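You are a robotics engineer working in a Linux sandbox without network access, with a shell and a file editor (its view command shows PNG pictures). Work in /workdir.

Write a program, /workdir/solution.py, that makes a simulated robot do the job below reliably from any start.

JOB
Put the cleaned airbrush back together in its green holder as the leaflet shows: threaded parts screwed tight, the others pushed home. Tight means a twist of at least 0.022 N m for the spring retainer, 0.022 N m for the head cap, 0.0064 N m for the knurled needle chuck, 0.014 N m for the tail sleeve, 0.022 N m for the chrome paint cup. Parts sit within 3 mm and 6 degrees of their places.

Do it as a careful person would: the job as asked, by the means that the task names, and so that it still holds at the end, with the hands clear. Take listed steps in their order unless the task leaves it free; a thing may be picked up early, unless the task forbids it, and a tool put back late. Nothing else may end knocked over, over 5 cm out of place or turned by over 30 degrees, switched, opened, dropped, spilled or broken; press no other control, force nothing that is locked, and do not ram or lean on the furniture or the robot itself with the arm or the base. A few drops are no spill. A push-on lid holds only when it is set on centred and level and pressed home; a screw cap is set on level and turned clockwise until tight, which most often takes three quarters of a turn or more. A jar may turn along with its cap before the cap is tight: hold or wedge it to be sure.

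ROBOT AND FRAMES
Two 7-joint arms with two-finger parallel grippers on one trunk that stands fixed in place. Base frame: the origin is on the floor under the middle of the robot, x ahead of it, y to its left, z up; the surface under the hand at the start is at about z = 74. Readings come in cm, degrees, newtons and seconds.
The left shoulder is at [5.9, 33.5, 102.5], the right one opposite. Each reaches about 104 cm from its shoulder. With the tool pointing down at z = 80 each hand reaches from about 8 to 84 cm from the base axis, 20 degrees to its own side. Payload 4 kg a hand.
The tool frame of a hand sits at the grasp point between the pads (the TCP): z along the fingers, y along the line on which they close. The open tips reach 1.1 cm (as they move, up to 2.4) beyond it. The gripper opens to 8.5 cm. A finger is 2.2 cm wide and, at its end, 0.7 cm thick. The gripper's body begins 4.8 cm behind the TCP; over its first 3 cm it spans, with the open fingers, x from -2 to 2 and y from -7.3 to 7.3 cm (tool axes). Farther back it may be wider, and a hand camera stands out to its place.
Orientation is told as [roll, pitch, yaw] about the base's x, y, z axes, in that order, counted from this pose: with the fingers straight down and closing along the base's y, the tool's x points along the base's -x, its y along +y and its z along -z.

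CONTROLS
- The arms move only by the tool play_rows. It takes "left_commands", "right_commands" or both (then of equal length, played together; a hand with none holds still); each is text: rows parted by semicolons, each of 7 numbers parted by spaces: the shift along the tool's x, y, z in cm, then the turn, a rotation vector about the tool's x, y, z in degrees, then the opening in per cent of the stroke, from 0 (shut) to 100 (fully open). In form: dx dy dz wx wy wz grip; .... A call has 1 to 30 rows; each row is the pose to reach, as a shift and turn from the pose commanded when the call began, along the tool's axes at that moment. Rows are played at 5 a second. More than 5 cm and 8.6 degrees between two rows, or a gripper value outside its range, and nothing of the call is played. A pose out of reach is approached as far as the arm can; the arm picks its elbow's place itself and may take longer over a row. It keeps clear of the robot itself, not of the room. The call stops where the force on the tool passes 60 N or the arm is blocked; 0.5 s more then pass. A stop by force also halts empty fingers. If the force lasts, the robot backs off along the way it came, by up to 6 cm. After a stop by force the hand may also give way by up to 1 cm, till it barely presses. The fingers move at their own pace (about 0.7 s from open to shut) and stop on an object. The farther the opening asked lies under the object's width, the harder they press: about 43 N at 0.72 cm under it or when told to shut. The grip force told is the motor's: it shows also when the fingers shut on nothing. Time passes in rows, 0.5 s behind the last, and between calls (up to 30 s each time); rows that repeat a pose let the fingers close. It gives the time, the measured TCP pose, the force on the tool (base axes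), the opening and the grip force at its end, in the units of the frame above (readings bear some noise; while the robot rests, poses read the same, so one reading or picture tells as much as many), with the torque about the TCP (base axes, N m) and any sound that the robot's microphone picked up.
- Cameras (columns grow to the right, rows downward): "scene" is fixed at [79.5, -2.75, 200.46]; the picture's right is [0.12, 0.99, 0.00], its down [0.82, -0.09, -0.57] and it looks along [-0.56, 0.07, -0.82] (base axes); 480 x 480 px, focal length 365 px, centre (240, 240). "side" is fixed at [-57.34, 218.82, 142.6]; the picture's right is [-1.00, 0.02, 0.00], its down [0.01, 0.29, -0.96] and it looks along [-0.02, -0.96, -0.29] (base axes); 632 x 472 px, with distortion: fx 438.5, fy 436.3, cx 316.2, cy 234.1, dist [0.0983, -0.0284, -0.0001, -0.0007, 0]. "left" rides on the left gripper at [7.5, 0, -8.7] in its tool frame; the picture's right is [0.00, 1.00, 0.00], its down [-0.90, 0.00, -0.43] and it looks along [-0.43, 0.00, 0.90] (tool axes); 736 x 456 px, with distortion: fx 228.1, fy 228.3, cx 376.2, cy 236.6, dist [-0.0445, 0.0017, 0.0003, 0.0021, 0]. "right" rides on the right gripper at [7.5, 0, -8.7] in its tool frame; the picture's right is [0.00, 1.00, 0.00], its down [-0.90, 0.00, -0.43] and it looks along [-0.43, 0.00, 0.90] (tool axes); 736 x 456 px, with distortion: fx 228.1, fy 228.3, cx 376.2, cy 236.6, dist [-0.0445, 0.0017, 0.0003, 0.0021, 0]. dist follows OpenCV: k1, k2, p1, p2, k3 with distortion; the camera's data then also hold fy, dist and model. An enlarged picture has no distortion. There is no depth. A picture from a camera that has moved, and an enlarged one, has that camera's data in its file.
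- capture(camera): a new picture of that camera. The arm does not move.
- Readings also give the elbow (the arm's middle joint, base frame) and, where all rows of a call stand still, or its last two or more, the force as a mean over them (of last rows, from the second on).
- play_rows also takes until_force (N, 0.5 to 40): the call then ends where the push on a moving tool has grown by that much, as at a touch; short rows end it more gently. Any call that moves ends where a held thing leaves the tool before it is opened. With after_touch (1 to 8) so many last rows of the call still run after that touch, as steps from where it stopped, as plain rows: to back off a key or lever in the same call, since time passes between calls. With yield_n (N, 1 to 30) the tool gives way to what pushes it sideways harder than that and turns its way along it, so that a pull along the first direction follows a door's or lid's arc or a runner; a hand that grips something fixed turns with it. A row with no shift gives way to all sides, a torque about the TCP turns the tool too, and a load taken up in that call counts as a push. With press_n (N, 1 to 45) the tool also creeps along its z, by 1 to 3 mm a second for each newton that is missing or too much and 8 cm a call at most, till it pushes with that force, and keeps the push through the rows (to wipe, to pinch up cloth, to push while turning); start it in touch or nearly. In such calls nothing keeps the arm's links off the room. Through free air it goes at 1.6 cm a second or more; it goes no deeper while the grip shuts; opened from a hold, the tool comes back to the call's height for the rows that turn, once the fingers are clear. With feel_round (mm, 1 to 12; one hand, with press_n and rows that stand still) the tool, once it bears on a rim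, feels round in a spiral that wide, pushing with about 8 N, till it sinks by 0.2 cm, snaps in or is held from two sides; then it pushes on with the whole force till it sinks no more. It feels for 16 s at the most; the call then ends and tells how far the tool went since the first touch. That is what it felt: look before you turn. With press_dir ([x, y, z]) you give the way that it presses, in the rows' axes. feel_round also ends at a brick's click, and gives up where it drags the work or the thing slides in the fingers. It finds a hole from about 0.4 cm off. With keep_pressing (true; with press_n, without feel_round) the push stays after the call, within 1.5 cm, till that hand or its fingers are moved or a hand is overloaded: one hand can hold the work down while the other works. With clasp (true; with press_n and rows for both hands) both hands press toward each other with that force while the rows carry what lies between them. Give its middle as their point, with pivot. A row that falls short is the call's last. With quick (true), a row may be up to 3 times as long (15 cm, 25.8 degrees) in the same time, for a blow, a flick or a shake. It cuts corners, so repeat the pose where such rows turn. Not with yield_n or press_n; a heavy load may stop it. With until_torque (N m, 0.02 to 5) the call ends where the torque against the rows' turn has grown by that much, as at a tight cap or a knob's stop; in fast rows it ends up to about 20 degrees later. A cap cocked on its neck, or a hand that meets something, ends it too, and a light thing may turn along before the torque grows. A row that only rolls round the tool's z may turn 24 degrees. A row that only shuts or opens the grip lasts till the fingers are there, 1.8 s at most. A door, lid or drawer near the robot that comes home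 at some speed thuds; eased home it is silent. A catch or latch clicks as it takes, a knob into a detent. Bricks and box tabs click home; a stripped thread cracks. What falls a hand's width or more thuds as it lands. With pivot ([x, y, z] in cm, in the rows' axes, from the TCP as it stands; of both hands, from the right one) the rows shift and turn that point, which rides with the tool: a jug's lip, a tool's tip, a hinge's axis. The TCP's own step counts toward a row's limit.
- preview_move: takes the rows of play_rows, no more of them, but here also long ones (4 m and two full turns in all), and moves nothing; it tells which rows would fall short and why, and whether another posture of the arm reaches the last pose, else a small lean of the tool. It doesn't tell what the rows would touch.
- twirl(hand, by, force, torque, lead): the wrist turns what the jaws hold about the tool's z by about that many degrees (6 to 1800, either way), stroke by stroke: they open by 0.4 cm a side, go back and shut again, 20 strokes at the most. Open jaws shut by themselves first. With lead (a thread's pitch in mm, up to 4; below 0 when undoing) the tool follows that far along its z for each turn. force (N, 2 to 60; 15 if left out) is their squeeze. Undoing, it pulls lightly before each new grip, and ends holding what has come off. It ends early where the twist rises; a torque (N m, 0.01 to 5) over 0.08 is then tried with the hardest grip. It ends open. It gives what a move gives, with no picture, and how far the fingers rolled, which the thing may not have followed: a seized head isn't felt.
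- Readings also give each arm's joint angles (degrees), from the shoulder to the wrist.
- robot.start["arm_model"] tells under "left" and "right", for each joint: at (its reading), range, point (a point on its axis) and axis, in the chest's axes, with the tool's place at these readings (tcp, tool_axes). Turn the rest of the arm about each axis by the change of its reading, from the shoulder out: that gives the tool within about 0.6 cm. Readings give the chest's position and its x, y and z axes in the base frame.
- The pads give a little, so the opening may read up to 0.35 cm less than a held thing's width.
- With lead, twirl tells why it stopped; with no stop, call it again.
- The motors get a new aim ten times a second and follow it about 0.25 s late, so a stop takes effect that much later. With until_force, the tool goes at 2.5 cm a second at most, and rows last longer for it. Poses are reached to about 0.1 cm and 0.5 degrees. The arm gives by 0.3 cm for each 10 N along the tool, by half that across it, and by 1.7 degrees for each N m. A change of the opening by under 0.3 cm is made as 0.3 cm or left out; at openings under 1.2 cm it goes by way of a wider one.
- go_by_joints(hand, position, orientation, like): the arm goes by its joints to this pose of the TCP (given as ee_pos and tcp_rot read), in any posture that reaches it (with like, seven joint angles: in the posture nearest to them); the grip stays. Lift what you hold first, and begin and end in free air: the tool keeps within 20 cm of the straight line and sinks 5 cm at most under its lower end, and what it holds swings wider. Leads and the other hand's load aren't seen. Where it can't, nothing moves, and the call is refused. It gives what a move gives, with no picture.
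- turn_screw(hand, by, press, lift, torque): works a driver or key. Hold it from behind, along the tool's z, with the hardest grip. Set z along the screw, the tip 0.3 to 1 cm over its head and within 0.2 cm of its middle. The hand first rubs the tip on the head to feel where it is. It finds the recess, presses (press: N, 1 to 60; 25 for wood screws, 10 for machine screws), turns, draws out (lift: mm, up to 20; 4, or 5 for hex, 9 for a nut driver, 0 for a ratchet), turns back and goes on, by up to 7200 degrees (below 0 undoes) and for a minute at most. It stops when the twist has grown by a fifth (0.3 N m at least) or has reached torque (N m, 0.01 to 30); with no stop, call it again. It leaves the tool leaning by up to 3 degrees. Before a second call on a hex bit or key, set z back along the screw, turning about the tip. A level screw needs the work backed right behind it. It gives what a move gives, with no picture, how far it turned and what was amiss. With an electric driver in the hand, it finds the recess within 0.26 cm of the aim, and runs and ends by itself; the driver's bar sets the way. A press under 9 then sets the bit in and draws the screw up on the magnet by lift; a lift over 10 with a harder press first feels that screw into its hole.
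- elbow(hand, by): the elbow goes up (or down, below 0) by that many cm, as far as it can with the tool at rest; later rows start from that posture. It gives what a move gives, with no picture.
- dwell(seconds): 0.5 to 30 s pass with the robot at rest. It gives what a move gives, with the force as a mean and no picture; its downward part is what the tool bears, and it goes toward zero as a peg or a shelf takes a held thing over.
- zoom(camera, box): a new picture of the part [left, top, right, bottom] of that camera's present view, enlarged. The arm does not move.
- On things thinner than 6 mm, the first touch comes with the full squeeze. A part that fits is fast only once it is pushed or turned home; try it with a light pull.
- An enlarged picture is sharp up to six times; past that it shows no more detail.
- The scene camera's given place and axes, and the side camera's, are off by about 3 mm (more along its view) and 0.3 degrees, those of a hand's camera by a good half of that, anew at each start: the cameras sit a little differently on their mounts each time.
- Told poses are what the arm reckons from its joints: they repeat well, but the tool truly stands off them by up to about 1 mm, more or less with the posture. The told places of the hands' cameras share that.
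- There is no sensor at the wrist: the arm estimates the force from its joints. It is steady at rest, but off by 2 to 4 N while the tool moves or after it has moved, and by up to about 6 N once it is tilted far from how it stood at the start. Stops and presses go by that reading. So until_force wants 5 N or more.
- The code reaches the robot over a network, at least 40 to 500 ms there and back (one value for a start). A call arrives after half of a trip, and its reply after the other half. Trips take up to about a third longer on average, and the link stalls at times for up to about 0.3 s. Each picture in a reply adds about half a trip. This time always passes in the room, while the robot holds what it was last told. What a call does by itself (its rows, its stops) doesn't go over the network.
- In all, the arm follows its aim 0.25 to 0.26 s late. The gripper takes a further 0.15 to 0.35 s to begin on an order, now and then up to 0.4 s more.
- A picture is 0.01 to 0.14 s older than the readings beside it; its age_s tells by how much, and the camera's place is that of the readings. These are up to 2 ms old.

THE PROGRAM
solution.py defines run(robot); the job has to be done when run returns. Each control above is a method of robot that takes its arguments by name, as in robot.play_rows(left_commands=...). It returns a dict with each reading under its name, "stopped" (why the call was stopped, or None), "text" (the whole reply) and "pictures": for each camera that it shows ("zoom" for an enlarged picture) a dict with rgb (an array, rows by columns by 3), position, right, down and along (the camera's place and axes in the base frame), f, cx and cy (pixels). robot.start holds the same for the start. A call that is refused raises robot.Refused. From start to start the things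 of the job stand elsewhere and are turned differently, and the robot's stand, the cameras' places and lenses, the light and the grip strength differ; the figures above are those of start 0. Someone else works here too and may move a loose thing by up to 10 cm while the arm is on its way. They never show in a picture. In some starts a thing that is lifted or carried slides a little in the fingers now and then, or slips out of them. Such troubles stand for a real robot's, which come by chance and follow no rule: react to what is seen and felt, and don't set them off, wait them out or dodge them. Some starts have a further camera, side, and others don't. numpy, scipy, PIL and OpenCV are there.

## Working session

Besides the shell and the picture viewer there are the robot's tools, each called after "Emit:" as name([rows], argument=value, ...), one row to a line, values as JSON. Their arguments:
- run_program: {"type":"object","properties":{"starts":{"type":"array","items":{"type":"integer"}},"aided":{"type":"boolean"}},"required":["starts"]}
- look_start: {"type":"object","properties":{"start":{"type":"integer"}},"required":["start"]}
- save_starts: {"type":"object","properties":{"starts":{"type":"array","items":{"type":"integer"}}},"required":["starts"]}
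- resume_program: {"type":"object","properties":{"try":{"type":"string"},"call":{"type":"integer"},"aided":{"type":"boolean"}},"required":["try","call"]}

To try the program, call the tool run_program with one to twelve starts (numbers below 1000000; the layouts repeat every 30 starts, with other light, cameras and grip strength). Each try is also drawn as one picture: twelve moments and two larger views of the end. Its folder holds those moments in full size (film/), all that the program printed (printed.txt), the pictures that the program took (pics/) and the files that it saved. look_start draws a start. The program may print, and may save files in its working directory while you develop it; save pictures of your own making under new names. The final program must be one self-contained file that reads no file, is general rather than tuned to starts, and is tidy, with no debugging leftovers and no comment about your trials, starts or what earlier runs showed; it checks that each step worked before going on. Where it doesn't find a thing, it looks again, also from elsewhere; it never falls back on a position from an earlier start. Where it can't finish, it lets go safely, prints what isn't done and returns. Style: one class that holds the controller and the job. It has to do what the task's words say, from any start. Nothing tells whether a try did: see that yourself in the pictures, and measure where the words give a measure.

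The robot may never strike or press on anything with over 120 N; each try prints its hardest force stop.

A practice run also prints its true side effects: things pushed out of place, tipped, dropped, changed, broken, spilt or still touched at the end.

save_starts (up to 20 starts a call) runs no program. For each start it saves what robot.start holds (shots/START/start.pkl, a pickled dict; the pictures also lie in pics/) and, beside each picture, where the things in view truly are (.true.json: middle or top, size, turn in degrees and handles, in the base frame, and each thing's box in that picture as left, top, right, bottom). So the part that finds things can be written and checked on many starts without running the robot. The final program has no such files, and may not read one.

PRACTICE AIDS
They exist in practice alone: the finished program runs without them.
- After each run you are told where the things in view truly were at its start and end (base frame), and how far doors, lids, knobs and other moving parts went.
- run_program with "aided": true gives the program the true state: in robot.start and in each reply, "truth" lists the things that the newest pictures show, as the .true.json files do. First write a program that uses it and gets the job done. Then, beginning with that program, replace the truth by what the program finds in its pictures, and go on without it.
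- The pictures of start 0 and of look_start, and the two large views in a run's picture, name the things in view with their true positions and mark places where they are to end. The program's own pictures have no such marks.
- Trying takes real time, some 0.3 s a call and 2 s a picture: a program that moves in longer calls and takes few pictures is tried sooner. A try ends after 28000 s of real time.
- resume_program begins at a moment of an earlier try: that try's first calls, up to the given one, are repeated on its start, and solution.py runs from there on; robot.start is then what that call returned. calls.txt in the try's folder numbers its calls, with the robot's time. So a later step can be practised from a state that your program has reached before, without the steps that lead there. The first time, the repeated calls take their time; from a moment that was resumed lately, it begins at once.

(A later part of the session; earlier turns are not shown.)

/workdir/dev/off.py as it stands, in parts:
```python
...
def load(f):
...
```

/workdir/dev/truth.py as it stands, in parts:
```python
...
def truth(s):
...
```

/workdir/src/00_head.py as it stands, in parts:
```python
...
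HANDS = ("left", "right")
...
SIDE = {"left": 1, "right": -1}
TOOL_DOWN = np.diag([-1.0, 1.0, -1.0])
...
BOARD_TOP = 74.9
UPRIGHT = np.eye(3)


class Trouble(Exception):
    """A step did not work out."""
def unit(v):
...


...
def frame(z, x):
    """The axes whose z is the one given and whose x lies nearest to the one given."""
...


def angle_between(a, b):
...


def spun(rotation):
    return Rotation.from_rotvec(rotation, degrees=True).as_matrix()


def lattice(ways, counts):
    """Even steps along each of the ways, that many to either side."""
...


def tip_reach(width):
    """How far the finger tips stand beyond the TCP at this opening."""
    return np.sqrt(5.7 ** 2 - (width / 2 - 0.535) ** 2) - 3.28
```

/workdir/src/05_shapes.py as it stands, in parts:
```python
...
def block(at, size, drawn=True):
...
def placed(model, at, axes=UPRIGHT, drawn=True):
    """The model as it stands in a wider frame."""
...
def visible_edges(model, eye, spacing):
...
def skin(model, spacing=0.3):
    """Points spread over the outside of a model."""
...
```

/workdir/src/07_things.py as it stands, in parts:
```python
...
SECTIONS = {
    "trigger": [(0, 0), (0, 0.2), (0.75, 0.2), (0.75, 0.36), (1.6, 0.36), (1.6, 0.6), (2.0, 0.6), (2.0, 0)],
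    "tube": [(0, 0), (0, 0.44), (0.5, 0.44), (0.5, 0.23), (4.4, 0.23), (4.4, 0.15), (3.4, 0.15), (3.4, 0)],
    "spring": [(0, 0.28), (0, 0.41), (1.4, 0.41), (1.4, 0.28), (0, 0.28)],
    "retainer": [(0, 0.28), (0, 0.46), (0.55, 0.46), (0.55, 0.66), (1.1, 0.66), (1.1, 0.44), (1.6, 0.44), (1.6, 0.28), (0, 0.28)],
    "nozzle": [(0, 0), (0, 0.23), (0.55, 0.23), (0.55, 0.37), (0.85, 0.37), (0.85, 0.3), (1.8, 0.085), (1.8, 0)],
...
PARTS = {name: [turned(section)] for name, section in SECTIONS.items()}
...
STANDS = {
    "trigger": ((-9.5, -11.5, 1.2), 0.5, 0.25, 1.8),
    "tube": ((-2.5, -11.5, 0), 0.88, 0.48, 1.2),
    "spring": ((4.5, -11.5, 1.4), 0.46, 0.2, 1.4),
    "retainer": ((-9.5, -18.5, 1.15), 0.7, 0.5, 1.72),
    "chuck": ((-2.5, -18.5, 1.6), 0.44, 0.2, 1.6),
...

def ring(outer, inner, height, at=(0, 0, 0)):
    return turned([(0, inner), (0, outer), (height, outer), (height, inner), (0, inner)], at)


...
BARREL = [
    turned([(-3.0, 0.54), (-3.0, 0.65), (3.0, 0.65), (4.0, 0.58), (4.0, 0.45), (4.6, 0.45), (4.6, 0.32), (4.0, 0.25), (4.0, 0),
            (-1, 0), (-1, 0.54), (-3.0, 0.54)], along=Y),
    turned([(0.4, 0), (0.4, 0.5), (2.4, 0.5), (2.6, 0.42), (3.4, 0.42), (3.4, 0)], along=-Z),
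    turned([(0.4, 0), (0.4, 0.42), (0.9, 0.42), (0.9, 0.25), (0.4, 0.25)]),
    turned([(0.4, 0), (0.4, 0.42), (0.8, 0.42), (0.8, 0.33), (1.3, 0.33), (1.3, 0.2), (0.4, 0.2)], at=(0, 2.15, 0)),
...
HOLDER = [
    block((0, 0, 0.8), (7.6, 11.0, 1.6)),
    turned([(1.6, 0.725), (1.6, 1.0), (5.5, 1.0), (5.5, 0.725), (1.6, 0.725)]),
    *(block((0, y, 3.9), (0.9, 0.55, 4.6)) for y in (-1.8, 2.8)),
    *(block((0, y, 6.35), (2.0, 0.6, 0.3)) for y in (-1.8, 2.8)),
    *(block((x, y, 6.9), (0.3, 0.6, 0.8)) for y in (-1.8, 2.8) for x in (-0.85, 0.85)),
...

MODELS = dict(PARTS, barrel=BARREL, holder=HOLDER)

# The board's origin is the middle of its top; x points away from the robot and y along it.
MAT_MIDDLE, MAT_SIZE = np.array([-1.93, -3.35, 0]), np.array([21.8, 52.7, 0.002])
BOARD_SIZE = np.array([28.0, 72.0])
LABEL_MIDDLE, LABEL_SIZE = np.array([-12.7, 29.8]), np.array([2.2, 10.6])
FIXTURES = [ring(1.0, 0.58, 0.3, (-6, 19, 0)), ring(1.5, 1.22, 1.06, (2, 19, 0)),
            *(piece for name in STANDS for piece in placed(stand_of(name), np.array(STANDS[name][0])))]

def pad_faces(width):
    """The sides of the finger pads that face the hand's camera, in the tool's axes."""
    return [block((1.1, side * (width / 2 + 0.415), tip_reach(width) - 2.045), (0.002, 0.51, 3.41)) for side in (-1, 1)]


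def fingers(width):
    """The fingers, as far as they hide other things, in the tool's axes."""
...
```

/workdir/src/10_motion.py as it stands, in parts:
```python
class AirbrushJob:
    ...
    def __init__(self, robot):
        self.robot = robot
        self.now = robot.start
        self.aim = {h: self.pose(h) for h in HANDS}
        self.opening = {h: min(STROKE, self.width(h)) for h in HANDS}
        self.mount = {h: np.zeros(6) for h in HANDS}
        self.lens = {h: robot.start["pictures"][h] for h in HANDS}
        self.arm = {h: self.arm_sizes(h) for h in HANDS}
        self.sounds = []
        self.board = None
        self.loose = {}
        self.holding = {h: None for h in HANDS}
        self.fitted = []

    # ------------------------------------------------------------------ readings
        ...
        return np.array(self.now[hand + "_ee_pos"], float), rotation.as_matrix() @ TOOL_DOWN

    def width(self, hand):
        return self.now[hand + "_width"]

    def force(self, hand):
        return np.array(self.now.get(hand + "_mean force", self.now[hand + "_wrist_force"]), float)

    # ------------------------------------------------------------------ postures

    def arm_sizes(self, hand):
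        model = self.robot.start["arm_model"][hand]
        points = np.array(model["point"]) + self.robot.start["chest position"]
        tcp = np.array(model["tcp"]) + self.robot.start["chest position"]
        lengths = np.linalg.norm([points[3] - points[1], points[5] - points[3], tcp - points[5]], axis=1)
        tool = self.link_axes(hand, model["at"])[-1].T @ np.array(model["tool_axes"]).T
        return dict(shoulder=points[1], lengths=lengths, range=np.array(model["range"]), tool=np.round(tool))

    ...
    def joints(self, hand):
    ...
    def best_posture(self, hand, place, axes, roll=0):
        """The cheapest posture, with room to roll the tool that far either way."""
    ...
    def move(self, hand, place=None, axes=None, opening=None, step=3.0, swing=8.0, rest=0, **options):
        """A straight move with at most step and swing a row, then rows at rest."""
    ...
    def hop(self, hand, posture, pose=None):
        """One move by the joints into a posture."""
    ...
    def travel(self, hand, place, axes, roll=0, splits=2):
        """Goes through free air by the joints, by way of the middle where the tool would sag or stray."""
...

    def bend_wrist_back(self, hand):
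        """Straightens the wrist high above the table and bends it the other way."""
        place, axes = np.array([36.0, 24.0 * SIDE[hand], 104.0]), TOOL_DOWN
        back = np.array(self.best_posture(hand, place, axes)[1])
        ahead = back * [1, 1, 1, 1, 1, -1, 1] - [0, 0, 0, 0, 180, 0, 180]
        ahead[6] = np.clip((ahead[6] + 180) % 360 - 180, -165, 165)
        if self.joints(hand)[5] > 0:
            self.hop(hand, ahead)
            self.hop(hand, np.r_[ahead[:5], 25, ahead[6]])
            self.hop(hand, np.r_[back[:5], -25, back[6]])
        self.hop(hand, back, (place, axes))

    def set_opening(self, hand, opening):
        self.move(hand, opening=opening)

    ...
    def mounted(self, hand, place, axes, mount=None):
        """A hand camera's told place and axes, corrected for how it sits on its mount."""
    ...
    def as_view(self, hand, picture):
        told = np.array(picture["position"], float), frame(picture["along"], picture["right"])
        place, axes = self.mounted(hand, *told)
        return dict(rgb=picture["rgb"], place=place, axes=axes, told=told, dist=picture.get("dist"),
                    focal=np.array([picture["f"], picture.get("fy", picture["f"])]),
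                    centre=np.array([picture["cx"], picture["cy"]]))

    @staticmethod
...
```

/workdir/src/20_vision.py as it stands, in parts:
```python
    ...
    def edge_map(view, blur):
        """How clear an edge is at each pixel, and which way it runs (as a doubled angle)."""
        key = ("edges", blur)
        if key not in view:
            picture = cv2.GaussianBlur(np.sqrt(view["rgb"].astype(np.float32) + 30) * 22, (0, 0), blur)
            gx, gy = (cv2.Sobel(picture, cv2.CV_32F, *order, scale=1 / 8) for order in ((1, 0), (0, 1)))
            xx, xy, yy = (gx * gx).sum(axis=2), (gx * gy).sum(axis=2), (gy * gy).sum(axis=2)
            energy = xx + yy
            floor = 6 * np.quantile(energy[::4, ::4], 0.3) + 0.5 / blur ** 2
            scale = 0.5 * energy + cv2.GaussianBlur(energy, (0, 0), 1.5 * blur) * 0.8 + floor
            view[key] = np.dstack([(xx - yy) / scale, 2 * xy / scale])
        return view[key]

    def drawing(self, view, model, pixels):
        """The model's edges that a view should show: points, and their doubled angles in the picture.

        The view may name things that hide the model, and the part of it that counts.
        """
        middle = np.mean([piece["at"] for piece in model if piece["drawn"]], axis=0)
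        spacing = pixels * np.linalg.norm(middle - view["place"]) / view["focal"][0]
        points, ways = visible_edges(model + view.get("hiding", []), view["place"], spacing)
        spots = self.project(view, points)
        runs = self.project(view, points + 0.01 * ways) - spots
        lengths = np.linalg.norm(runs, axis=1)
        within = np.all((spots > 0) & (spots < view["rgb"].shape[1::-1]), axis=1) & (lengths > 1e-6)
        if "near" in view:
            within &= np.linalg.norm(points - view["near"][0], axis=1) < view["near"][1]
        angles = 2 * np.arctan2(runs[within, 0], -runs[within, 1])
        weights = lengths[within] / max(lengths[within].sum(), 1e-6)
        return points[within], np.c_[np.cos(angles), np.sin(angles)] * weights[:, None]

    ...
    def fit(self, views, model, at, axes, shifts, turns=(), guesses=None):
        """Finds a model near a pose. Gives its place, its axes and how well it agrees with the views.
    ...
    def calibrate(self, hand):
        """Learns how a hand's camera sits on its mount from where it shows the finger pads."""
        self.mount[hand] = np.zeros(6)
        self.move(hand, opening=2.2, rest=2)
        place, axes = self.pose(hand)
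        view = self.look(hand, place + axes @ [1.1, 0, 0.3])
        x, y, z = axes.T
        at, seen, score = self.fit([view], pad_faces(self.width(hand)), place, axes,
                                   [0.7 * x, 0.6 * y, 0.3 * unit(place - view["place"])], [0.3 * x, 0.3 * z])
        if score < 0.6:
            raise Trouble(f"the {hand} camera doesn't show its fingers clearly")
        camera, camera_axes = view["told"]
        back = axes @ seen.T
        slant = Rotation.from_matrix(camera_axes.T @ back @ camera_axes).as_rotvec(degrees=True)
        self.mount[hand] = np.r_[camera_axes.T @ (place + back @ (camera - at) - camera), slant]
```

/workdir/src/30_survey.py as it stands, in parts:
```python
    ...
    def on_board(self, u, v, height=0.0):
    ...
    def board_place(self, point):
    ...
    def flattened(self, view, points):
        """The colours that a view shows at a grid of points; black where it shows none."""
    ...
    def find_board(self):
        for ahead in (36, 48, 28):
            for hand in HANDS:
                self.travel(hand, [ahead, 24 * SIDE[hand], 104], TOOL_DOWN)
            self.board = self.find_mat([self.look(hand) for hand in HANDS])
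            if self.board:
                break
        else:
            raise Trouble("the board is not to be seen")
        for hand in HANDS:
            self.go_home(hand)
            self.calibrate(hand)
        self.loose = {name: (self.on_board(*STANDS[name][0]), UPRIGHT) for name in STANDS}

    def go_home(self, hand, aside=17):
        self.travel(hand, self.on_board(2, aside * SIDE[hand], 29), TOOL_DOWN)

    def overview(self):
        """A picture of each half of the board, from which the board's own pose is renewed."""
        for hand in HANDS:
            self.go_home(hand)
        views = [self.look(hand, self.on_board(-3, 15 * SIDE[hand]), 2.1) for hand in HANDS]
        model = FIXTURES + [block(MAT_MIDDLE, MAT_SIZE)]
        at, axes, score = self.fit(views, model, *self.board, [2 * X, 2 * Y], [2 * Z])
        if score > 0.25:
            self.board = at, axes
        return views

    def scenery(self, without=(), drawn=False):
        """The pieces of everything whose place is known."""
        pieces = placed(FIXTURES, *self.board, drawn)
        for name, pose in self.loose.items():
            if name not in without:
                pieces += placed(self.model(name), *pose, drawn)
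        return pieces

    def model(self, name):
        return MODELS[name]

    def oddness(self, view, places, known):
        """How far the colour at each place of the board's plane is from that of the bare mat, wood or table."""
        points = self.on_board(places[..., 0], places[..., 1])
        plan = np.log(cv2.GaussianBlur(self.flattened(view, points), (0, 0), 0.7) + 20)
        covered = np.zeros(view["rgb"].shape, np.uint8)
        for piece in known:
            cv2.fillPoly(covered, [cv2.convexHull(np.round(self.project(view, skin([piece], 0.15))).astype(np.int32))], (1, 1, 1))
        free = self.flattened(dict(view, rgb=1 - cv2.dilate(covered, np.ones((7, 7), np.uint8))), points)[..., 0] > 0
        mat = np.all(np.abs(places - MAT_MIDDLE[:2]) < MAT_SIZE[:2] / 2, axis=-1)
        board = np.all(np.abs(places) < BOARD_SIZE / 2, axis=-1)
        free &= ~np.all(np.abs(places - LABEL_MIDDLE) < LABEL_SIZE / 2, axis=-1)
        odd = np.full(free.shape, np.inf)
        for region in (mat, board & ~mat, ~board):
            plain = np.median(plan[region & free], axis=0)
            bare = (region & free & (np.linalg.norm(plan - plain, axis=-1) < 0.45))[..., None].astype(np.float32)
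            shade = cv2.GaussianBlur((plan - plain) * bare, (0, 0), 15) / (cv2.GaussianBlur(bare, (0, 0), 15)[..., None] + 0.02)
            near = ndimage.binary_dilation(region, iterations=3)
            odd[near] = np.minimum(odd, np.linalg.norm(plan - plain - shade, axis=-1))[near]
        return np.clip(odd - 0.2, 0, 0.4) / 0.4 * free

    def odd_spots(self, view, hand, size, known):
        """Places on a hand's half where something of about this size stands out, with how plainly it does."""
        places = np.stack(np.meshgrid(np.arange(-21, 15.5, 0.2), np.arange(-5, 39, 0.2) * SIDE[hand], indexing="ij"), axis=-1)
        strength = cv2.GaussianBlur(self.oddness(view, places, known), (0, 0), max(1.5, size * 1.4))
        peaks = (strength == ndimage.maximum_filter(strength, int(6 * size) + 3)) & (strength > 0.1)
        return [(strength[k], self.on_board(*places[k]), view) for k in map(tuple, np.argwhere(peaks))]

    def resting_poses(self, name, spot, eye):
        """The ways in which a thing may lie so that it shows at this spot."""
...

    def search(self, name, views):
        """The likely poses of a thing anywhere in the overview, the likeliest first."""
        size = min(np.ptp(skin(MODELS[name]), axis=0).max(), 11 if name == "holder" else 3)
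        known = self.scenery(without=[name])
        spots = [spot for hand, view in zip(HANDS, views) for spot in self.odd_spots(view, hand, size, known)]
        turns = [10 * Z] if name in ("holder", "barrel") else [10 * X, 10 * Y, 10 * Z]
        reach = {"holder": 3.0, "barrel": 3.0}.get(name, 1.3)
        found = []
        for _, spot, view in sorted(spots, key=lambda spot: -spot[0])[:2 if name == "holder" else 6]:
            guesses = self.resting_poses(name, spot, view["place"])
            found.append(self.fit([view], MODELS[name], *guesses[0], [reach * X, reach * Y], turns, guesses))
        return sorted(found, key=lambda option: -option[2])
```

View /workdir/start0/pics/000_side.png

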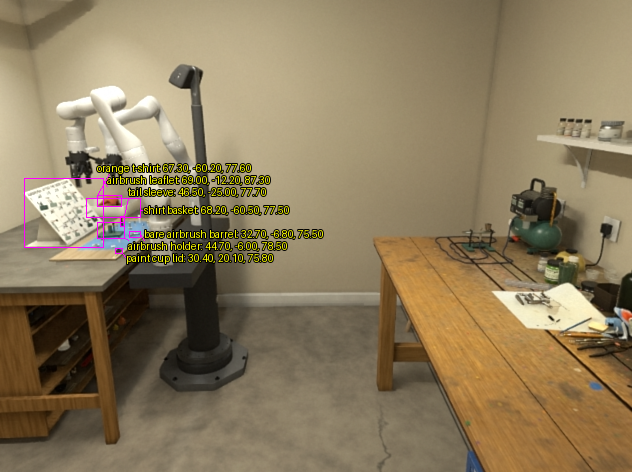

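```bash
cd /workdir && python3 - <<'E'
import re
p='src/07_things.py'; s=open(p).read()
s=s.replace('''

def ring(outer''','''
# On the barrel, in the leaflet's order: where a part ends up, the way it stands out, and how far it goes in.
SEATS = {
    "trigger": (0.25 * Z, Z, 0.65),
    "tube": (-0.4 * Y, -Y, 2.6),
    "spring": (-2.35 * Y, -Y, 2.45),
    "retainer": (-2.45 * Y, -Y, 2.35),
    "nozzle": (4.05 * Y, Y, 0.55),
    "cap": (4.0 * Y, Y, 1.85),
    "needle": (5.6 * Y, -Y, 10.4),
    "chuck": (-4.15 * Y, -Y, 2.15),
    "tail": (-3.55 * Y, -Y, 2.75),
    "cup": (2.15 * Y + 0.8 * Z, Z, 0.5),
    "lid": (2.15 * Y + 3.65 * Z, Z, 0.55),
}

# The twist that the threaded parts get (N m): well over what counts as tight.
TWISTS = {"retainer": 0.04, "cap": 0.04, "chuck": 0.014, "tail": 0.028, "cup": 0.04}

# How near to its leading end the finger tips come on a part held from behind, and how far
# from that end the pads reach on a part held by its front.
GRIPS = {
    "trigger": (1.1, 1.0), "tube": (3.2, 2.5), "spring": (0.8, 0.6), "retainer": (0.65, 0.5),
    "nozzle": (0.45, 0.35), "cap": (0.48, 0.4), "needle": (5.6, 5.0), "chuck": (0.25, 0.3),
    "tail": (0.7, 0.65), "cup": (1.9, 0.65), "lid": (0.95, 1.4),
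}


def length_of(name):
    return max(height for height, _ in SECTIONS[name])


def girth(name, low, high):
    """A part's greatest width between two heights."""
    solid = PARTS[name][0]["solid"][max(0, int(low * 100)):int(high * 100)]
    return (np.flatnonzero(solid.any(axis=0)).max() + 1) / 50


def ring(outer''',1)
s=s.replace('''

MODELS = dict(PARTS, barrel=BARREL, holder=HOLDER)
''','''BARREL_HEIGHT = 7.15

MODELS = dict(PARTS, barrel=BARREL, holder=HOLDER)
''')
s=s.replace('''

def pad_faces''','''
# Places on the board: where the barrel goes into the holder, and where level hands reach both its ends.
LOADING_PLACE, WORK_PLACE = (7.0, 0.0), (-11.5, 16.0)
LEAFLET_FOOT, LEAFLET_LEAN = 15.5, 0.6


def pad_faces''',1)
s+='''

# The hand behind its fingers: the knuckles, the body with the camera, and the wrist.
HAND_BODY = [block((0, 0, -6.4), (4.0, 14.0, 3.2)), block((2.05, 0, -10.0), (14.9, 7.5, 5.0)), block((0, 0, -20), (8.0, 8.0, 16.0))]
BODY_CORNERS = np.concatenate([piece["at"] + lattice(np.diag(piece["half"]), (1, 1, 1)) for piece in HAND_BODY])
'''
open(p,'w').write(s)

p='src/00_head.py'; s=open(p).read()
s=s.replace('''UPRIGHT = np.eye(3)
''','''CLEAR_HEIGHT = 94.0
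UPRIGHT = np.eye(3)
''')
s=s.replace('''def spun(rotation):''','''def heading(way):
    return float(np.degrees(np.arctan2(way[1], way[0])) % 360)


def across(way, length=1.0):
    """Two ways square to this one."""
    return frame(way, X if abs(unit(way)[0]) < 0.9 else Y).T[:2] * length


def spun(rotation):''')
s=s.replace('''def tip_reach(width):''','''def joined(outer, inner):
    """A pose (a place and axes) given within another one, in the wider frame."""
    return outer[0] + outer[1] @ inner[0], outer[1] @ inner[1]


def undone(pose):
    return -pose[1].T @ pose[0], pose[1].T


def within(outer, pose):
    """A pose as it stands within another one."""
    return joined(undone(outer), pose)


def tip_reach(width):''')
open(p,'w').write(s)

p='src/10_motion.py'; s=open(p).read()
s=s.replace('''        self.fitted = []
''','''        self.steadying = None
        self.barrel = None
        self.short = {}
        self.done = []
''')
a=s.index('    def bend_wrist_back'); b=s.index('    def set_opening')
s=s[:a]+'''    def bend_wrists_back(self):
        """Parts the hands, straightens each wrist high above the table and bends it the other way."""
        places = {hand: np.array([36.0, 26.0 * SIDE[hand], 104.0]) for hand in HANDS}
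        backs = {hand: np.array(self.best_posture(hand, places[hand], TOOL_DOWN)[1]) for hand in HANDS}
        ahead = {}
        for hand in sorted(HANDS, key=lambda hand: -SIDE[hand] * self.pose(hand)[0][1]):
            if self.joints(hand)[5] > 0:
                ahead[hand] = backs[hand] * [1, 1, 1, 1, 1, -1, 1] - [0, 0, 0, 0, 180, 0, 180]
                ahead[hand][6] = np.clip((ahead[hand][6] + 180) % 360 - 180, -165, 165)
                self.hop(hand, ahead[hand])
        for hand in HANDS:
            if hand in ahead:
                self.hop(hand, np.r_[ahead[hand][:5], 25, ahead[hand][6]])
                self.hop(hand, np.r_[backs[hand][:5], -25, backs[hand][6]])
            self.hop(hand, backs[hand], (places[hand], TOOL_DOWN))

    def clear_height(self, hand):
        return CLEAR_HEIGHT + 5 * (self.held(hand) == "needle")

    def rise(self, hand):
        place = self.aim[hand][0]
        if place[2] < self.clear_height(hand) - 0.5:
            self.move(hand, np.r_[place[:2], self.clear_height(hand)], step=2.0)

    def reach(self, hand, place, axes, roll=0):
        """Goes up, over everything, and down to a pose."""
        self.rise(hand)
        above = np.r_[place[:2], max(place[2], self.clear_height(hand))]
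        self.travel(hand, above, axes, roll)
        if above[2] > place[2]:
            self.move(hand, place, axes, step=2.0)

    def shift(self, hand, by, **options):
        return self.move(hand, self.aim[hand][0] + by, **options)

'''+s[b:]
s=s.replace('''        place, axes = self.mounted(hand, *told)
        return dict(rgb=picture["rgb"], place=place, axes=axes, told=told, dist=picture.get("dist"),
''','''        place, axes = self.mounted(hand, *told)
        hiding = [piece for h in HANDS for piece in placed(fingers(self.width(h)), *self.pose(h))]
        return dict(rgb=picture["rgb"], place=place, axes=axes, told=told, dist=picture.get("dist"),
                    hiding=hiding, tools={h: self.pose(h) for h in HANDS}, edges={},
''')
s=s.replace('''    # ------------------------------------------------------------------ postures
''','''    def held(self, hand):
        return self.holding[hand] and self.holding[hand][0]

    def held_pose(self, hand):
        return joined(self.pose(hand), self.holding[hand][1])

    # ------------------------------------------------------------------ postures
''')
open(p,'w').write(s)

p='src/20_vision.py'; s=open(p).read()
s=s.replace('''        key = ("edges", blur)
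        if key not in view:
''','''        if blur not in view["edges"]:
''').replace('view[key] = np.dstack','view["edges"][blur] = np.dstack').replace('return view[key]','return view["edges"][blur]')
s=s.replace('''visible_edges(model + view.get("hiding", []), view["place"], spacing)''','''visible_edges(model + view["hiding"], view["place"], spacing)''')
s=s.replace('''        at, seen, score = self.fit([view], pad_faces''','''        at, seen, score = self.fit([dict(view, hiding=[])], pad_faces''')
s=s.replace('''        if score < 0.6:
            raise Trouble(f"the {hand} camera doesn't show its fingers clearly")
''','')
s=s.replace('''        self.mount[hand] = np.r_[camera_axes.T @ (place + back @ (camera - at) - camera), slant]''','''        if score < 0.6 or np.linalg.norm(slant) > 0.8:
            return False
        self.mount[hand] = np.r_[camera_axes.T @ (place + back @ (camera - at) - camera), slant]
        return True''')
s=s.replace('''        """Learns how a hand's camera sits on its mount from where it shows the finger pads."""''','''        """Learns how a hand's camera sits on its mount from where it shows the finger pads, if it shows them clearly."""''')
open(p,'w').write(s)

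p='src/30_survey.py'; s=open(p).read()
a=s.index('        for hand in HANDS:\n            self.go_home(hand)\n            self.calibrate'); b=s.index('    def oddness')
s=s[:a]+'''        self.loose = {name: (self.on_board(*STANDS[name][0]), UPRIGHT) for name in STANDS}

    def calibrate_cameras(self):
        for hand in HANDS:
            for u, v in ((-9, 15), (-12, 19), (-7, 22)):
                self.travel(hand, self.on_board(u, v * SIDE[hand], 21), TOOL_DOWN)
                if self.calibrate(hand):
                    break
            else:
                raise Trouble(f"the {hand} camera doesn't show its fingers clearly")

    def step_aside(self, hand, aside=40):
        place = self.on_board(0, aside * SIDE[hand], 31)
        if np.linalg.norm(self.aim[hand][0] - place) > 1:
            self.release_barrel(hand)
            self.reach(hand, place, TOOL_DOWN)

    def overview(self, aside):
        """A picture of each half of the board, from which the board's own pose is renewed."""
        for hand in sorted(HANDS, key=lambda hand: SIDE[hand] * self.board_place(self.aim[hand][0])[1]):
            self.step_aside(hand, aside)
        views = [self.look(hand, self.on_board(-5, (aside - 2) * SIDE[hand]), 2.0) for hand in HANDS]
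        model = FIXTURES + [block(MAT_MIDDLE, MAT_SIZE)]
        at, axes, score = self.fit([dict(view, hiding=[]) for view in views], model, *self.board, [2 * X, 2 * Y], [2 * Z])
        if score > 0.25:
            for name in self.loose:
                if self.on_stand(name):
                    self.loose[name] = at + axes @ STANDS[name][0], UPRIGHT
            self.board = at, axes
        return views

    def on_stand(self, name):
        return name in STANDS and np.linalg.norm(self.board_place(self.loose[name][0]) - STANDS[name][0]) < 0.45

    def seat(self, name, short=0.0):
        """A part's pose on the barrel, that far short of its seat, in the barrel's axes."""
        at, out, _ = SEATS[name]
        return at + out * short, frame(out, X)

    def airbrush(self, without=None):
        """The barrel with the parts that are on it."""
        return BARREL + [piece for name, short in self.short.items() if name != without
                         for piece in placed(PARTS[name], *self.seat(name, short))]

    def model(self, name):
        if name == "holder" and self.barrel:
            return HOLDER + placed(self.airbrush(), BARREL_HEIGHT * Z)
        return MODELS[name]

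    def scenery(self, without=None):
        """The pieces of everything whose place is known, as things that hide others."""
        pieces = placed(FIXTURES, *self.board, False)
        for name, pose in self.loose.items():
            if name != without:
                pieces += placed(self.model(name), *pose, False)
        return pieces

    def among(self, views, point, pieces):
        """The views, with those of the pieces that stand near a point hiding what is behind them."""
        near = [dict(piece, drawn=False) for piece in pieces if np.linalg.norm(piece["at"] - point) < 11]
        return [dict(view, hiding=view["hiding"] + near) for view in views]

'''+s[b:]
s=s.replace('''        free = self.flattened(dict(view, rgb=1 - cv2.dilate(covered, np.ones((7, 7), np.uint8))), points)[..., 0] > 0
''','''        covered[[0, -1]] = covered[:, [0, -1]] = 1
        free = self.flattened(dict(view, rgb=1 - cv2.dilate(covered, np.ones((7, 7), np.uint8))), points)[..., 0] > 0
''')
s=s.replace('''        for region in (mat, board & ~mat, ~board):
''','''        for region in (region for region in (mat, board & ~mat, ~board) if np.any(region & free)):
''')
a=s.index('    def search')
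s=s[:a]+'''    def recognise(self, names, spot, eye):
        """Enlarges a spot in both hands' cameras. Gives the likeliest of these things there, its pose and its score."""
        big = names[0] in ("holder", "barrel", "needle")
        views = self.among([self.look(hand, spot + Z, 4.5 if big else 6) for hand in HANDS], spot, self.scenery())
        options = []
        for name in names:
            guesses = self.resting_poses(name, spot, eye)
            turns = [8 * Z] if big else [10 * X, 10 * Y, 10 * Z]
            reach = 3.0 if big else 1.4
            at, axes, score = self.fit(views, self.model(name), *guesses[0], [reach * X, reach * Y, 0.3 * Z], turns, guesses)
            options.append((name, (at, axes), score))
        return max(options, key=lambda option: option[2])

    def find(self, *names):
        """Looks all over the board for things whose place isn't known, from elsewhere too if need be."""
        for name in names:
            self.loose.pop(name, None)
        kinds = (["holder"], 11), (["barrel"], 3), (["needle"], 1), (["cup", "lid", "tail", "tube"], 2.5), (list(PARTS), 1.2)
        for aside in (17, 25, 12):
            views = self.overview(aside)
            for kind, size in kinds:
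                tried = []
                while wanted := [name for name in kind if name in names and name not in self.loose]:
                    spots = [spot for hand, view in zip(HANDS, views) for spot in self.odd_spots(view, hand, size, self.scenery())
                             if all(np.linalg.norm(spot[1] - other) > 1.5 for other in tried)]
                    if not spots or len(tried) > 4:
                        break
                    _, spot, eye = max(spots, key=lambda spot: spot[0])
                    tried.append(spot)
                    name, pose, score = self.recognise(wanted, spot, eye)
                    if score > CLEAR[name]:
                        self.loose[name] = pose
            if all(name in self.loose for name in names):
                return
        raise Trouble("not to be found: " + ", ".join(name for name in names if name not in self.loose))
'''
s=s.replace("self.on_board(*places[k]), view) for k","self.on_board(*places[k]), view[\"place\"]) for k")
open(p,'w').write(s)

p='src/07_things.py'; s=open(p).read()
s=s.replace('''MODELS = dict(PARTS, barrel=BARREL, holder=HOLDER)
''','''MODELS = dict(PARTS, barrel=BARREL, holder=HOLDER)

# The least agreement of a model with the pictures that counts as seeing the thing.
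CLEAR = dict.fromkeys(PARTS, 0.45) | dict(barrel=0.3, holder=0.4)
''')
open(p,'w').write(s)
E
cat > dev/e1.py <<'E'
L, R = HANDS
KEY={'holder':'airbrush holder','barrel':'barrel','cup':'chrome','lid':'cup lid'}
class D2(Dev):
    k = 0
    def recognise(s, names, spot, eye):
        look, got = s.look, []
        def keep(*a):
            got.append(look(*a)); return got[-1]
        s.look = keep; r = super().recognise(names, spot, eye); del s.look
        s.k += 1; pickle.dump(([dict(v, edges={}) for v in got], names, spot, eye, dict(s.truth), s.board, dict(s.loose)), open(f'rec{s.k}.pkl', 'wb'))
        n, (a, x), sc = r; o = skin(MODELS[n]); t = [t for k, t in s.truth.items() if KEY[n] in k]
        print(s.k, names, s.board_place(spot)[:2], '->', n, '%.2f' % sc, 'tilt %.0f yaw %.0f' % (angle_between(x[:, 2], Z), heading(x[:, 0])), *([np.round(a + x @ (o.min(0) + o.max(0)) / 2 - t[0]['centre'], 1), t[0]['tilt'], t[0]['yaw']] if t else []))
        return r
    def release_barrel(s, h): pass
def run(robot):
    import time; t0 = time.time()
    j = D2(robot); j.bend_wrists_back(); j.find_board(); j.calibrate_cameras(); j.find('holder', 'barrel', 'cup', 'lid'); print(j.mount, time.time() - t0, j.ncall)
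E
dev/mk.sh dev/e1.py; grep -n "overlay" dev/off.py | head -2
```

```text
31:def overlay(v, model, scale=2, around=None, size=(360, 360), pixels=5):
```

Emit:
run_program(starts=[3,4,12], aided=true)

```text
start 3: the program ran to its end; ended at 279 s after 76 calls; force stops 0; side effects: none; picture: runs/046_start3/film.png
truly, at the start (base frame, cm): airbrush holder middle [46.3, 8.5, 78.5], turned 168.0 degrees; bare airbrush barrel middle [32.7, 8.2, 75.5], turned 0.0 degrees; return spring middle [46.5, -3.0, 77.0], turned -90.0 degrees; trigger button middle [32.5, -3.0, 77.1], turned -90.0 degrees; needle tube middle [39.5, -3.0, 77.1], turned -90.0 degrees; spring retainer middle [32.5, -10.0, 76.9], turned -90.0 degrees; head cap middle [44.0, 20.0, 77.2], turned -90.0 degrees; long needle middle [39.4, -16.9, 80.8], turned -90.0 degrees; knurled needle chuck middle [39.5, -10.0, 77.1], turned -90.0 degrees; tail sleeve middle [46.5, -10.0, 77.7], turned -90.0 degrees; chrome paint cup middle [29.6, 1.4, 76.0], turned 19.0 degrees; paint cup lid middle [25.8, 16.4, 75.4], turned -92.0 degrees; airbrush board middle [42.0, 8.5, 76.7], turned -90.0 degrees; airbrush leaflet middle [70.4, 7.6, 87.3], turned -90.0 degrees
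truly, at the end (base frame, cm): airbrush holder middle [46.3, 8.5, 78.5], turned 168.0 degrees; bare airbrush barrel middle [32.7, 8.2, 75.5], turned 0.0 degrees; return spring middle [46.5, -3.0, 77.0], turned -90.0 degrees; trigger button middle [32.5, -3.0, 77.1], turned -90.0 degrees; needle tube middle [39.5, -3.0, 77.1], turned -90.0 degrees; spring retainer middle [32.5, -10.0, 76.9], turned -90.0 degrees; brass nozzle middle [36.0, 20.0, 77.3], turned -90.0 degrees; head cap middle [44.0, 20.0, 77.2], turned -90.0 degrees; long needle middle [39.4, -16.9, 80.8], turned -90.0 degrees; knurled needle chuck middle [39.5, -10.0, 77.1], turned -90.0 degrees; tail sleeve middle [46.5, -10.0, 77.7], turned -90.0 degrees; chrome paint cup middle [29.6, 1.4, 76.0], turned 19.0 degrees; paint cup lid middle [25.8, 16.4, 75.4], turned -92.0 degrees; airbrush board middle [42.0, 8.5, 76.7], turned -90.0 degrees; airbrush leaflet middle [70.4, 7.6, 87.3], turned -90.0 degrees
1 ['holder'] [ 6.2 -5. ] -> holder 0.56 tilt 0 yaw 258 [-0.1 -0.  -0. ] 0 168.0
2 ['barrel'] [-21.  -14.4] -> barrel 0.22 tilt 90 yaw 180 [-10.  -16.   -0.6] 89 0.0
3 ['barrel'] [-21.  -22.2] -> barrel 0.24 tilt 90 yaw 180 [-10.1 -23.   -1. ] 89 0.0
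4 ['barrel'] [-21.   8.] -> barrel 0.16 tilt 90 yaw 0 [-12.2   9.4  -0.8] 89 0.0
5 ['barrel'] [-21.   12.6] -> barrel 0.19 tilt 90 yaw 360 [-12.2   9.4  -0.6] 89 0.0
6 ['barrel'] [-21.  -5.] -> barrel 0.22 tilt 90 yaw 1 [-14.4  -4.3  -1.3] 89 0.0
7 ['cup', 'lid'] [-21.  -14.4] -> cup 0.35 tilt 70 yaw 182 [-8.8 -6.5 -0.8] 69 19.0
8 ['cup', 'lid'] [-21.  -22.2] -> cup 0.45 tilt 69 yaw 177 [ -8.8 -16.4  -1. ] 69 19.0
9 ['lid'] [-21.    8.2] -> lid 0.19 tilt 37 yaw 309 [-5.   1.1  0.4] 90 -92.0
10 ['lid'] [-21.    5.4] -> lid 0.16 tilt 159 yaw 79 [-5.  -3.9 -0.8] 90 -92.0
11 ['lid'] [-21.   12.6] -> lid 0.25 tilt 86 yaw 193 [-4.7  4.3 -0. ] 90 -92.0
12 ['lid'] [-21.  -14.4] -> lid 0.28 tilt 127 yaw 268 [ -4.9 -22.4  -0.5] 90 -92.0
13 ['lid'] [-21.  -11.4] -> lid 0.29 tilt 131 yaw 286 [ -4.9 -20.4  -0.7] 90 -92.0
14 ['lid'] [-21. -19.] -> lid 0.24 tilt 153 yaw 24 [ -4.9 -26.   -0.9] 90 -92.0
15 ['lid'] [-21.   8.] -> lid 0.18 tilt 43 yaw 300 [-5.1  1.2  0.2] 90 -92.0
16 ['lid'] [-21.   5.] -> lid 0.15 tilt 155 yaw 80 [-4.9 -3.9 -0.6] 90 -92.0
17 ['barrel'] [-21.   13.4] -> barrel 0.17 tilt 90 yaw 181 [-13.5  13.9  -1.1] 89 0.0
18 ['barrel'] [-21.    9.2] -> barrel 0.17 tilt 90 yaw 180 [-8.8  6.8 -1. ] 89 0.0
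19 ['barrel'] [-21.  -1.] -> barrel 0.20 tilt 90 yaw 0 [-14.2   0.6  -0.9] 89 0.0
20 ['barrel'] [-8.2 -0.8] -> barrel 0.50 tilt 90 yaw 0 [0.6 0.3 0.1] 89 0.0
21 ['lid'] [-21.   13.4] -> lid 0.21 tilt 39 yaw 276 [-4.8  6.2 -0.3] 90 -92.0
22 ['lid'] [-21.   9.] -> lid 0.16 tilt 23 yaw 94 [-4.7  1.1  0.3] 90 -92.0
23 ['lid'] [-21.   -1.2] -> lid 0.17 tilt 72 yaw 158 [-5.7 -9.  -0.2] 90 -92.0
24 ['lid'] [-21.   17.8] -> lid 0.34 tilt 87 yaw 231 [-4.8  9.5 -0.4] 90 -92.0
25 ['lid'] [-15.8   7.8] -> lid 0.58 tilt 89 yaw 94 [-0.  -0.1  0.1] 90 -92.0
{'left': array([ 0.24,  0.03, -0.35,  0.  ,  0.04, -0.14]), 'right': array([ 0.22,  0.09,  0.04,  0.  ,  0.11, -0.18])} 358.5035238265991 76

start 4: the program ran to its end; ended at 147 s after 34 calls; force stops 0; side effects: none; picture: runs/046_start4/film.png
truly, at the start (base frame, cm): airbrush holder middle [47.1, -6.1, 78.5], turned 28.0 degrees; bare airbrush barrel middle [32.7, -6.8, 75.5], turned 0.0 degrees; return spring middle [46.5, -18.0, 77.0], turned -90.0 degrees; trigger button middle [32.5, -18.0, 77.1], turned -90.0 degrees; needle tube middle [39.5, -18.0, 77.1], turned -90.0 degrees; spring retainer middle [32.5, -25.0, 76.9], turned -90.0 degrees; brass nozzle middle [36.0, 5.0, 77.3], turned -90.0 degrees; head cap middle [44.0, 5.0, 77.2], turned -90.0 degrees; long needle middle [39.5, -31.9, 80.8], turned -90.0 degrees; knurled needle chuck middle [39.5, -25.0, 77.1], turned -90.0 degrees; tail sleeve middle [46.5, -25.0, 77.7], turned -90.0 degrees; chrome paint cup middle [29.7, 16.6, 76.0], turned 140.0 degrees; paint cup lid middle [25.0, 8.0, 75.0], turned 67.0 degrees; airbrush board middle [42.0, -6.5, 76.7], turned -90.0 degrees; airbrush leaflet middle [71.1, -7.5, 87.3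], turned -83.0 degrees
truly, at the end (base frame, cm): airbrush holder middle [47.1, -6.1, 78.5], turned 28.0 degrees; bare airbrush barrel middle [32.7, -6.8, 75.5], turned 0.0 degrees; return spring middle [46.5, -18.0, 77.0], turned -90.0 degrees; trigger button middle [32.5, -18.0, 77.1], turned -90.0 degrees; needle tube middle [39.5, -18.0, 77.1], turned -90.0 degrees; spring retainer middle [32.5, -25.0, 76.9], turned -90.0 degrees; head cap middle [44.0, 5.0, 77.2], turned -90.0 degrees; long needle middle [39.5, -31.9, 80.8], turned -90.0 degrees; knurled needle chuck middle [39.5, -25.0, 77.1], turned -90.0 degrees; tail sleeve middle [46.5, -25.0, 77.7], turned -90.0 degrees; chrome paint cup middle [29.7, 16.6, 76.0], turned 140.0 degrees; paint cup lid middle [25.0, 8.0, 75.0], turned 67.0 degrees; airbrush board middle [42.0, -6.5, 76.7], turned -90.0 degrees; airbrush leaflet middle [71.1, -7.5, 87.3], turned -83.0 degrees
1 ['holder'] [ 5.8 -1. ] -> holder 0.60 tilt 0 yaw 118 [ 0.2  0.  -0.2] 0 28.0
2 ['barrel'] [-11.8  22.4] -> barrel 0.27 tilt 90 yaw 192 [-2.4 20.4  0.4] 89 0.0
3 ['barrel'] [-16.8  14.2] -> barrel 0.23 tilt 90 yaw 12 [-6.2 13.4 -1.2] 89 0.0
4 ['barrel'] [-8.4 -0.8] -> barrel 0.47 tilt 90 yaw 0 [ 0.6  0.4 -0.3] 89 0.0
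5 ['cup', 'lid'] [-11.8  22.4] -> cup 0.58 tilt 69 yaw 297 [ 0.1  0.2 -0.2] 69 140.0
6 ['lid'] [-16.8  14.2] -> lid 0.67 tilt 126 yaw 320 [ 0.   0.1 -0.1] 128 67.0
{'left': array([ 0.04, -0.12,  0.19,  0.  ,  0.29, -0.2 ]), 'right': array([ 0.14, -0.02,  0.34,  0.  ,  0.14, -0.14])} 168.58377623558044 34

start 12: the program crashed; ended at 310 s after 110 calls; force stops 0; side effects: none; picture: runs/046_start12/film.png
truly, at the start (base frame, cm): airbrush holder middle [55.8, -5.3, 78.5], turned -131.0 degrees; bare airbrush barrel middle [42.7, -6.8, 75.5], turned 0.0 degrees; return spring middle [56.5, -18.0, 77.0], turned -90.0 degrees; trigger button middle [42.5, -18.0, 77.1], turned -90.0 degrees; needle tube middle [49.5, -18.0, 77.1], turned -90.0 degrees; spring retainer middle [42.5, -25.0, 76.9], turned -90.0 degrees; brass nozzle middle [46.0, 5.0, 77.3], turned -90.0 degrees; head cap middle [54.0, 5.0, 77.2], turned -90.0 degrees; long needle middle [49.5, -31.9, 80.8], turned -90.0 degrees; knurled needle chuck middle [49.5, -25.0, 77.1], turned -90.0 degrees; tail sleeve middle [56.5, -25.0, 77.7], turned -90.0 degrees; chrome paint cup middle [39.3, -17.9, 76.0], turned -36.0 degrees; paint cup lid middle [38.5, 3.2, 75.8], turned 173.0 degrees; airbrush board middle [52.0, -6.5, 76.7], turned -90.0 degrees; airbrush leaflet middle [80.5, -2.8, 87.3], turned -82.0 degrees
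truly, at the end (base frame, cm): airbrush holder middle [55.8, -5.3, 78.5], turned -131.0 degrees; bare airbrush barrel middle [42.7, -6.8, 75.5], turned 0.0 degrees; return spring middle [56.5, -18.0, 77.0], turned -90.0 degrees; trigger button middle [42.5, -18.0, 77.1], turned -90.0 degrees; needle tube middle [49.5, -18.0, 77.1], turned -90.0 degrees; spring retainer middle [42.5, -25.0, 76.9], turned -90.0 degrees; head cap middle [54.0, 5.0, 77.2], turned -90.0 degrees; long needle middle [49.5, -31.9, 80.8], turned -90.0 degrees; knurled needle chuck middle [49.5, -25.0, 77.1], turned -90.0 degrees; tail sleeve middle [56.5, -25.0, 77.7], turned -90.0 degrees; chrome paint cup middle [39.3, -17.9, 76.0], turned -36.0 degrees; paint cup lid middle [38.5, 3.2, 75.8], turned 173.0 degrees; airbrush board middle [52.0, -6.5, 76.7], turned -90.0 degrees; airbrush leaflet middle [80.5, -2.8, 87.3], turned -82.0 degrees
 0.0
19 ['barrel'] [-21.  -9.] -> barrel 0.27 tilt 90 yaw 268 [-14.   -4.8  -0.6] 89 0.0
20 ['barrel'] [-8.2 -0.6] -> barrel 0.43 tilt 90 yaw 358 [0.5 0.3 0. ] 89 0.0
21 ['cup', 'lid'] [-13.6   9.4] -> lid 0.72 tilt 0 yaw 0 [0. 0. 0.] 0 173.0
22 ['cup'] [-21.   21.4] -> cup 0.33 tilt 94 yaw 189 [-9.8 32.5 -0.4] 69 -36.0
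23 ['cup'] [-21.  -9.] -> cup 0.36 tilt 97 yaw 62 [-7.8  4.3 -0.4] 69 -36.0
24 ['cup'] [-12.4 -12.4] -> cup 0.31 tilt 69 yaw 119 [ 0.5 -2.4  0.3] 69 -36.0
25 ['cup'] [-20.4  -1.2] -> cup 0.33 tilt 104 yaw 174 [-8.6  9.8 -0.8] 69 -36.0
26 ['cup'] [-12.4 -12.6] -> cup 0.33 tilt 72 yaw 133 [ 0.4 -2.5  0.3] 69 -36.0
27 ['cup'] [-20.4  21.6] -> cup 0.36 tilt 105 yaw 203 [-8.8 32.6 -1.1] 69 -36.0
28 ['cup'] [-20.4  -9.8] -> cup 0.25 tilt 95 yaw 240 [-8.8  0.2 -0.5] 69 -36.0
29 ['cup'] [-20.4  17.8] -> cup 0.24 tilt 95 yaw 236 [-8.8 28.  -0.7] 69 -36.0
30 ['cup'] [-20.4  25.6] -> cup 0.27 tilt 96 yaw 148 [-8.7 36.6 -0.4] 69 -36.0
31 ['cup'] [-21.  -8.] -> cup 0.25 tilt 95 yaw 126 [-9.8  3.5 -0.4] 69 -36.0
32 ['cup'] [-21.   -2.2] -> cup 0.29 tilt 93 yaw 251 [-9.9  9.6 -0.8] 69 -36.0
33 ['cup'] [-21.  -12.6] -> cup 0.23 tilt 2 yaw 3 [-7.3 -0.7 -0.1] 69 -36.0
34 ['cup'] [-21.  -28.2] -> cup 0.26 tilt 101 yaw 190 [ -8.6 -15.5  -0.7] 69 -36.0
35 ['cup'] [-21.   16.8] -> cup 0.25 tilt 95 yaw 100 [-8.  27.7 -0.3] 69 -36.0
36 ['cup'] [-20.4  -7.8] -> cup 0.22 tilt 72 yaw 148 [-6.3  2.5 -0.5] 69 -36.0
37 ['cup'] [-20.4  -2.2] -> cup 0.23 tilt 94 yaw 172 [-9.6  9.2 -0.3] 69 -36.0
38 ['cup'] [-20.4 -12.4] -> cup 0.22 tilt 1 yaw 1 [-7.3 -0.7 -0.2] 69 -36.0
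39 ['cup'] [-20.4 -16.6] -> cup 0.23 tilt 95 yaw 161 [-8.6 -4.7 -0.3] 69 -36.0
40 ['cup'] [-20.4 -30.6] -> cup 0.27 tilt 68 yaw 274 [ -8.3 -17.9  -1.1] 69 -36.0
Traceback (most recent call last):
  File "solution.py", line 924, in run
    j = D2(robot); j.bend_wrists_back(); j.find_board(); j.calibrate_cameras(); j.find('holder', 'barrel', 'cup', 'lid'); print(j.mount, time.time() - t0, j.ncall)
                                                                                ~~~~~~^^^^^^^^^^^^^^^^^^^^^^^^^^^^^^^^^^
  File "solution.py", line 874, in find
    raise Trouble("not to be found: " + ", ".join(name for name in names if name not in self.loose))
<run_path>.Trouble: not to be found: cup
```

```bash
cd /workdir && ls runs/046_start12/pics | head -20; cat dev/mont.py; cat > /tmp/a.py <<'E'
exec(open('/workdir/dev/off.py').read())
import glob
f3=sorted(glob.glob('runs/046_start3/pics/*zoom.png')); f12=sorted(glob.glob('runs/046_start12/pics/*zoom.png'))
ims=[cv2.imread(f) for f in (f3[2],f3[3],f12[2],f12[3])]
V=pickle.load(open('runs/046_start12/rec24.pkl','rb'))[0]
ims+=[v['rgb'][:,:,::-1] for v in V]
cv2.imwrite('v/a.png',np.vstack([np.hstack(ims[i:i+2]) for i in (0,2,4)]))
E
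python3 /tmp/a.py
```

```text
000_left.json
000_left.png
000_right.json
000_right.png
000_scene.json
000_scene.png
000_side.json
000_side.png
017_left.json
017_left.png
018_right.json
018_right.png
022_zoom.json
022_zoom.png
026_zoom.json
026_zoom.png
029_zoom.json
029_zoom.png
030_zoom.json
030_zoom.png
import sys, cv2, numpy as np
def mont(files, out, cols, scale=1.0, label=True):
    ims=[cv2.imread(f) if isinstance(f,str) else f for f in files]
    ims=[cv2.resize(i,None,fx=scale,fy=scale,interpolation=cv2.INTER_AREA if scale<1 else cv2.INTER_CUBIC) for i in ims]
    h=max(i.shape[0] for i in ims); w=max(i.shape[1] for i in ims); rows=(len(ims)+cols-1)//cols
    M=np.zeros((rows*h,cols*w,3),np.uint8)
    for k,i in enumerate(ims):
        y,x=k//cols*h,k%cols*w
        M[y:y+i.shape[0],x:x+i.shape[1]]=i
        if label and isinstance(files[k],str):
            t='/'.join(p for p in files[k].split('/')[-3:] if p not in('pics','runs','shots'))
            cv2.putText(M,t,(x+3,y+12),0,0.42,(0,0,0),3); cv2.putText(M,t,(x+3,y+12),0,0.42,(0,255,255),1)
    cv2.imwrite(out,M)
if __name__=='__main__':
    mont(sys.argv[4:],sys.argv[1],int(sys.argv[2]),float(sys.argv[3]))
```

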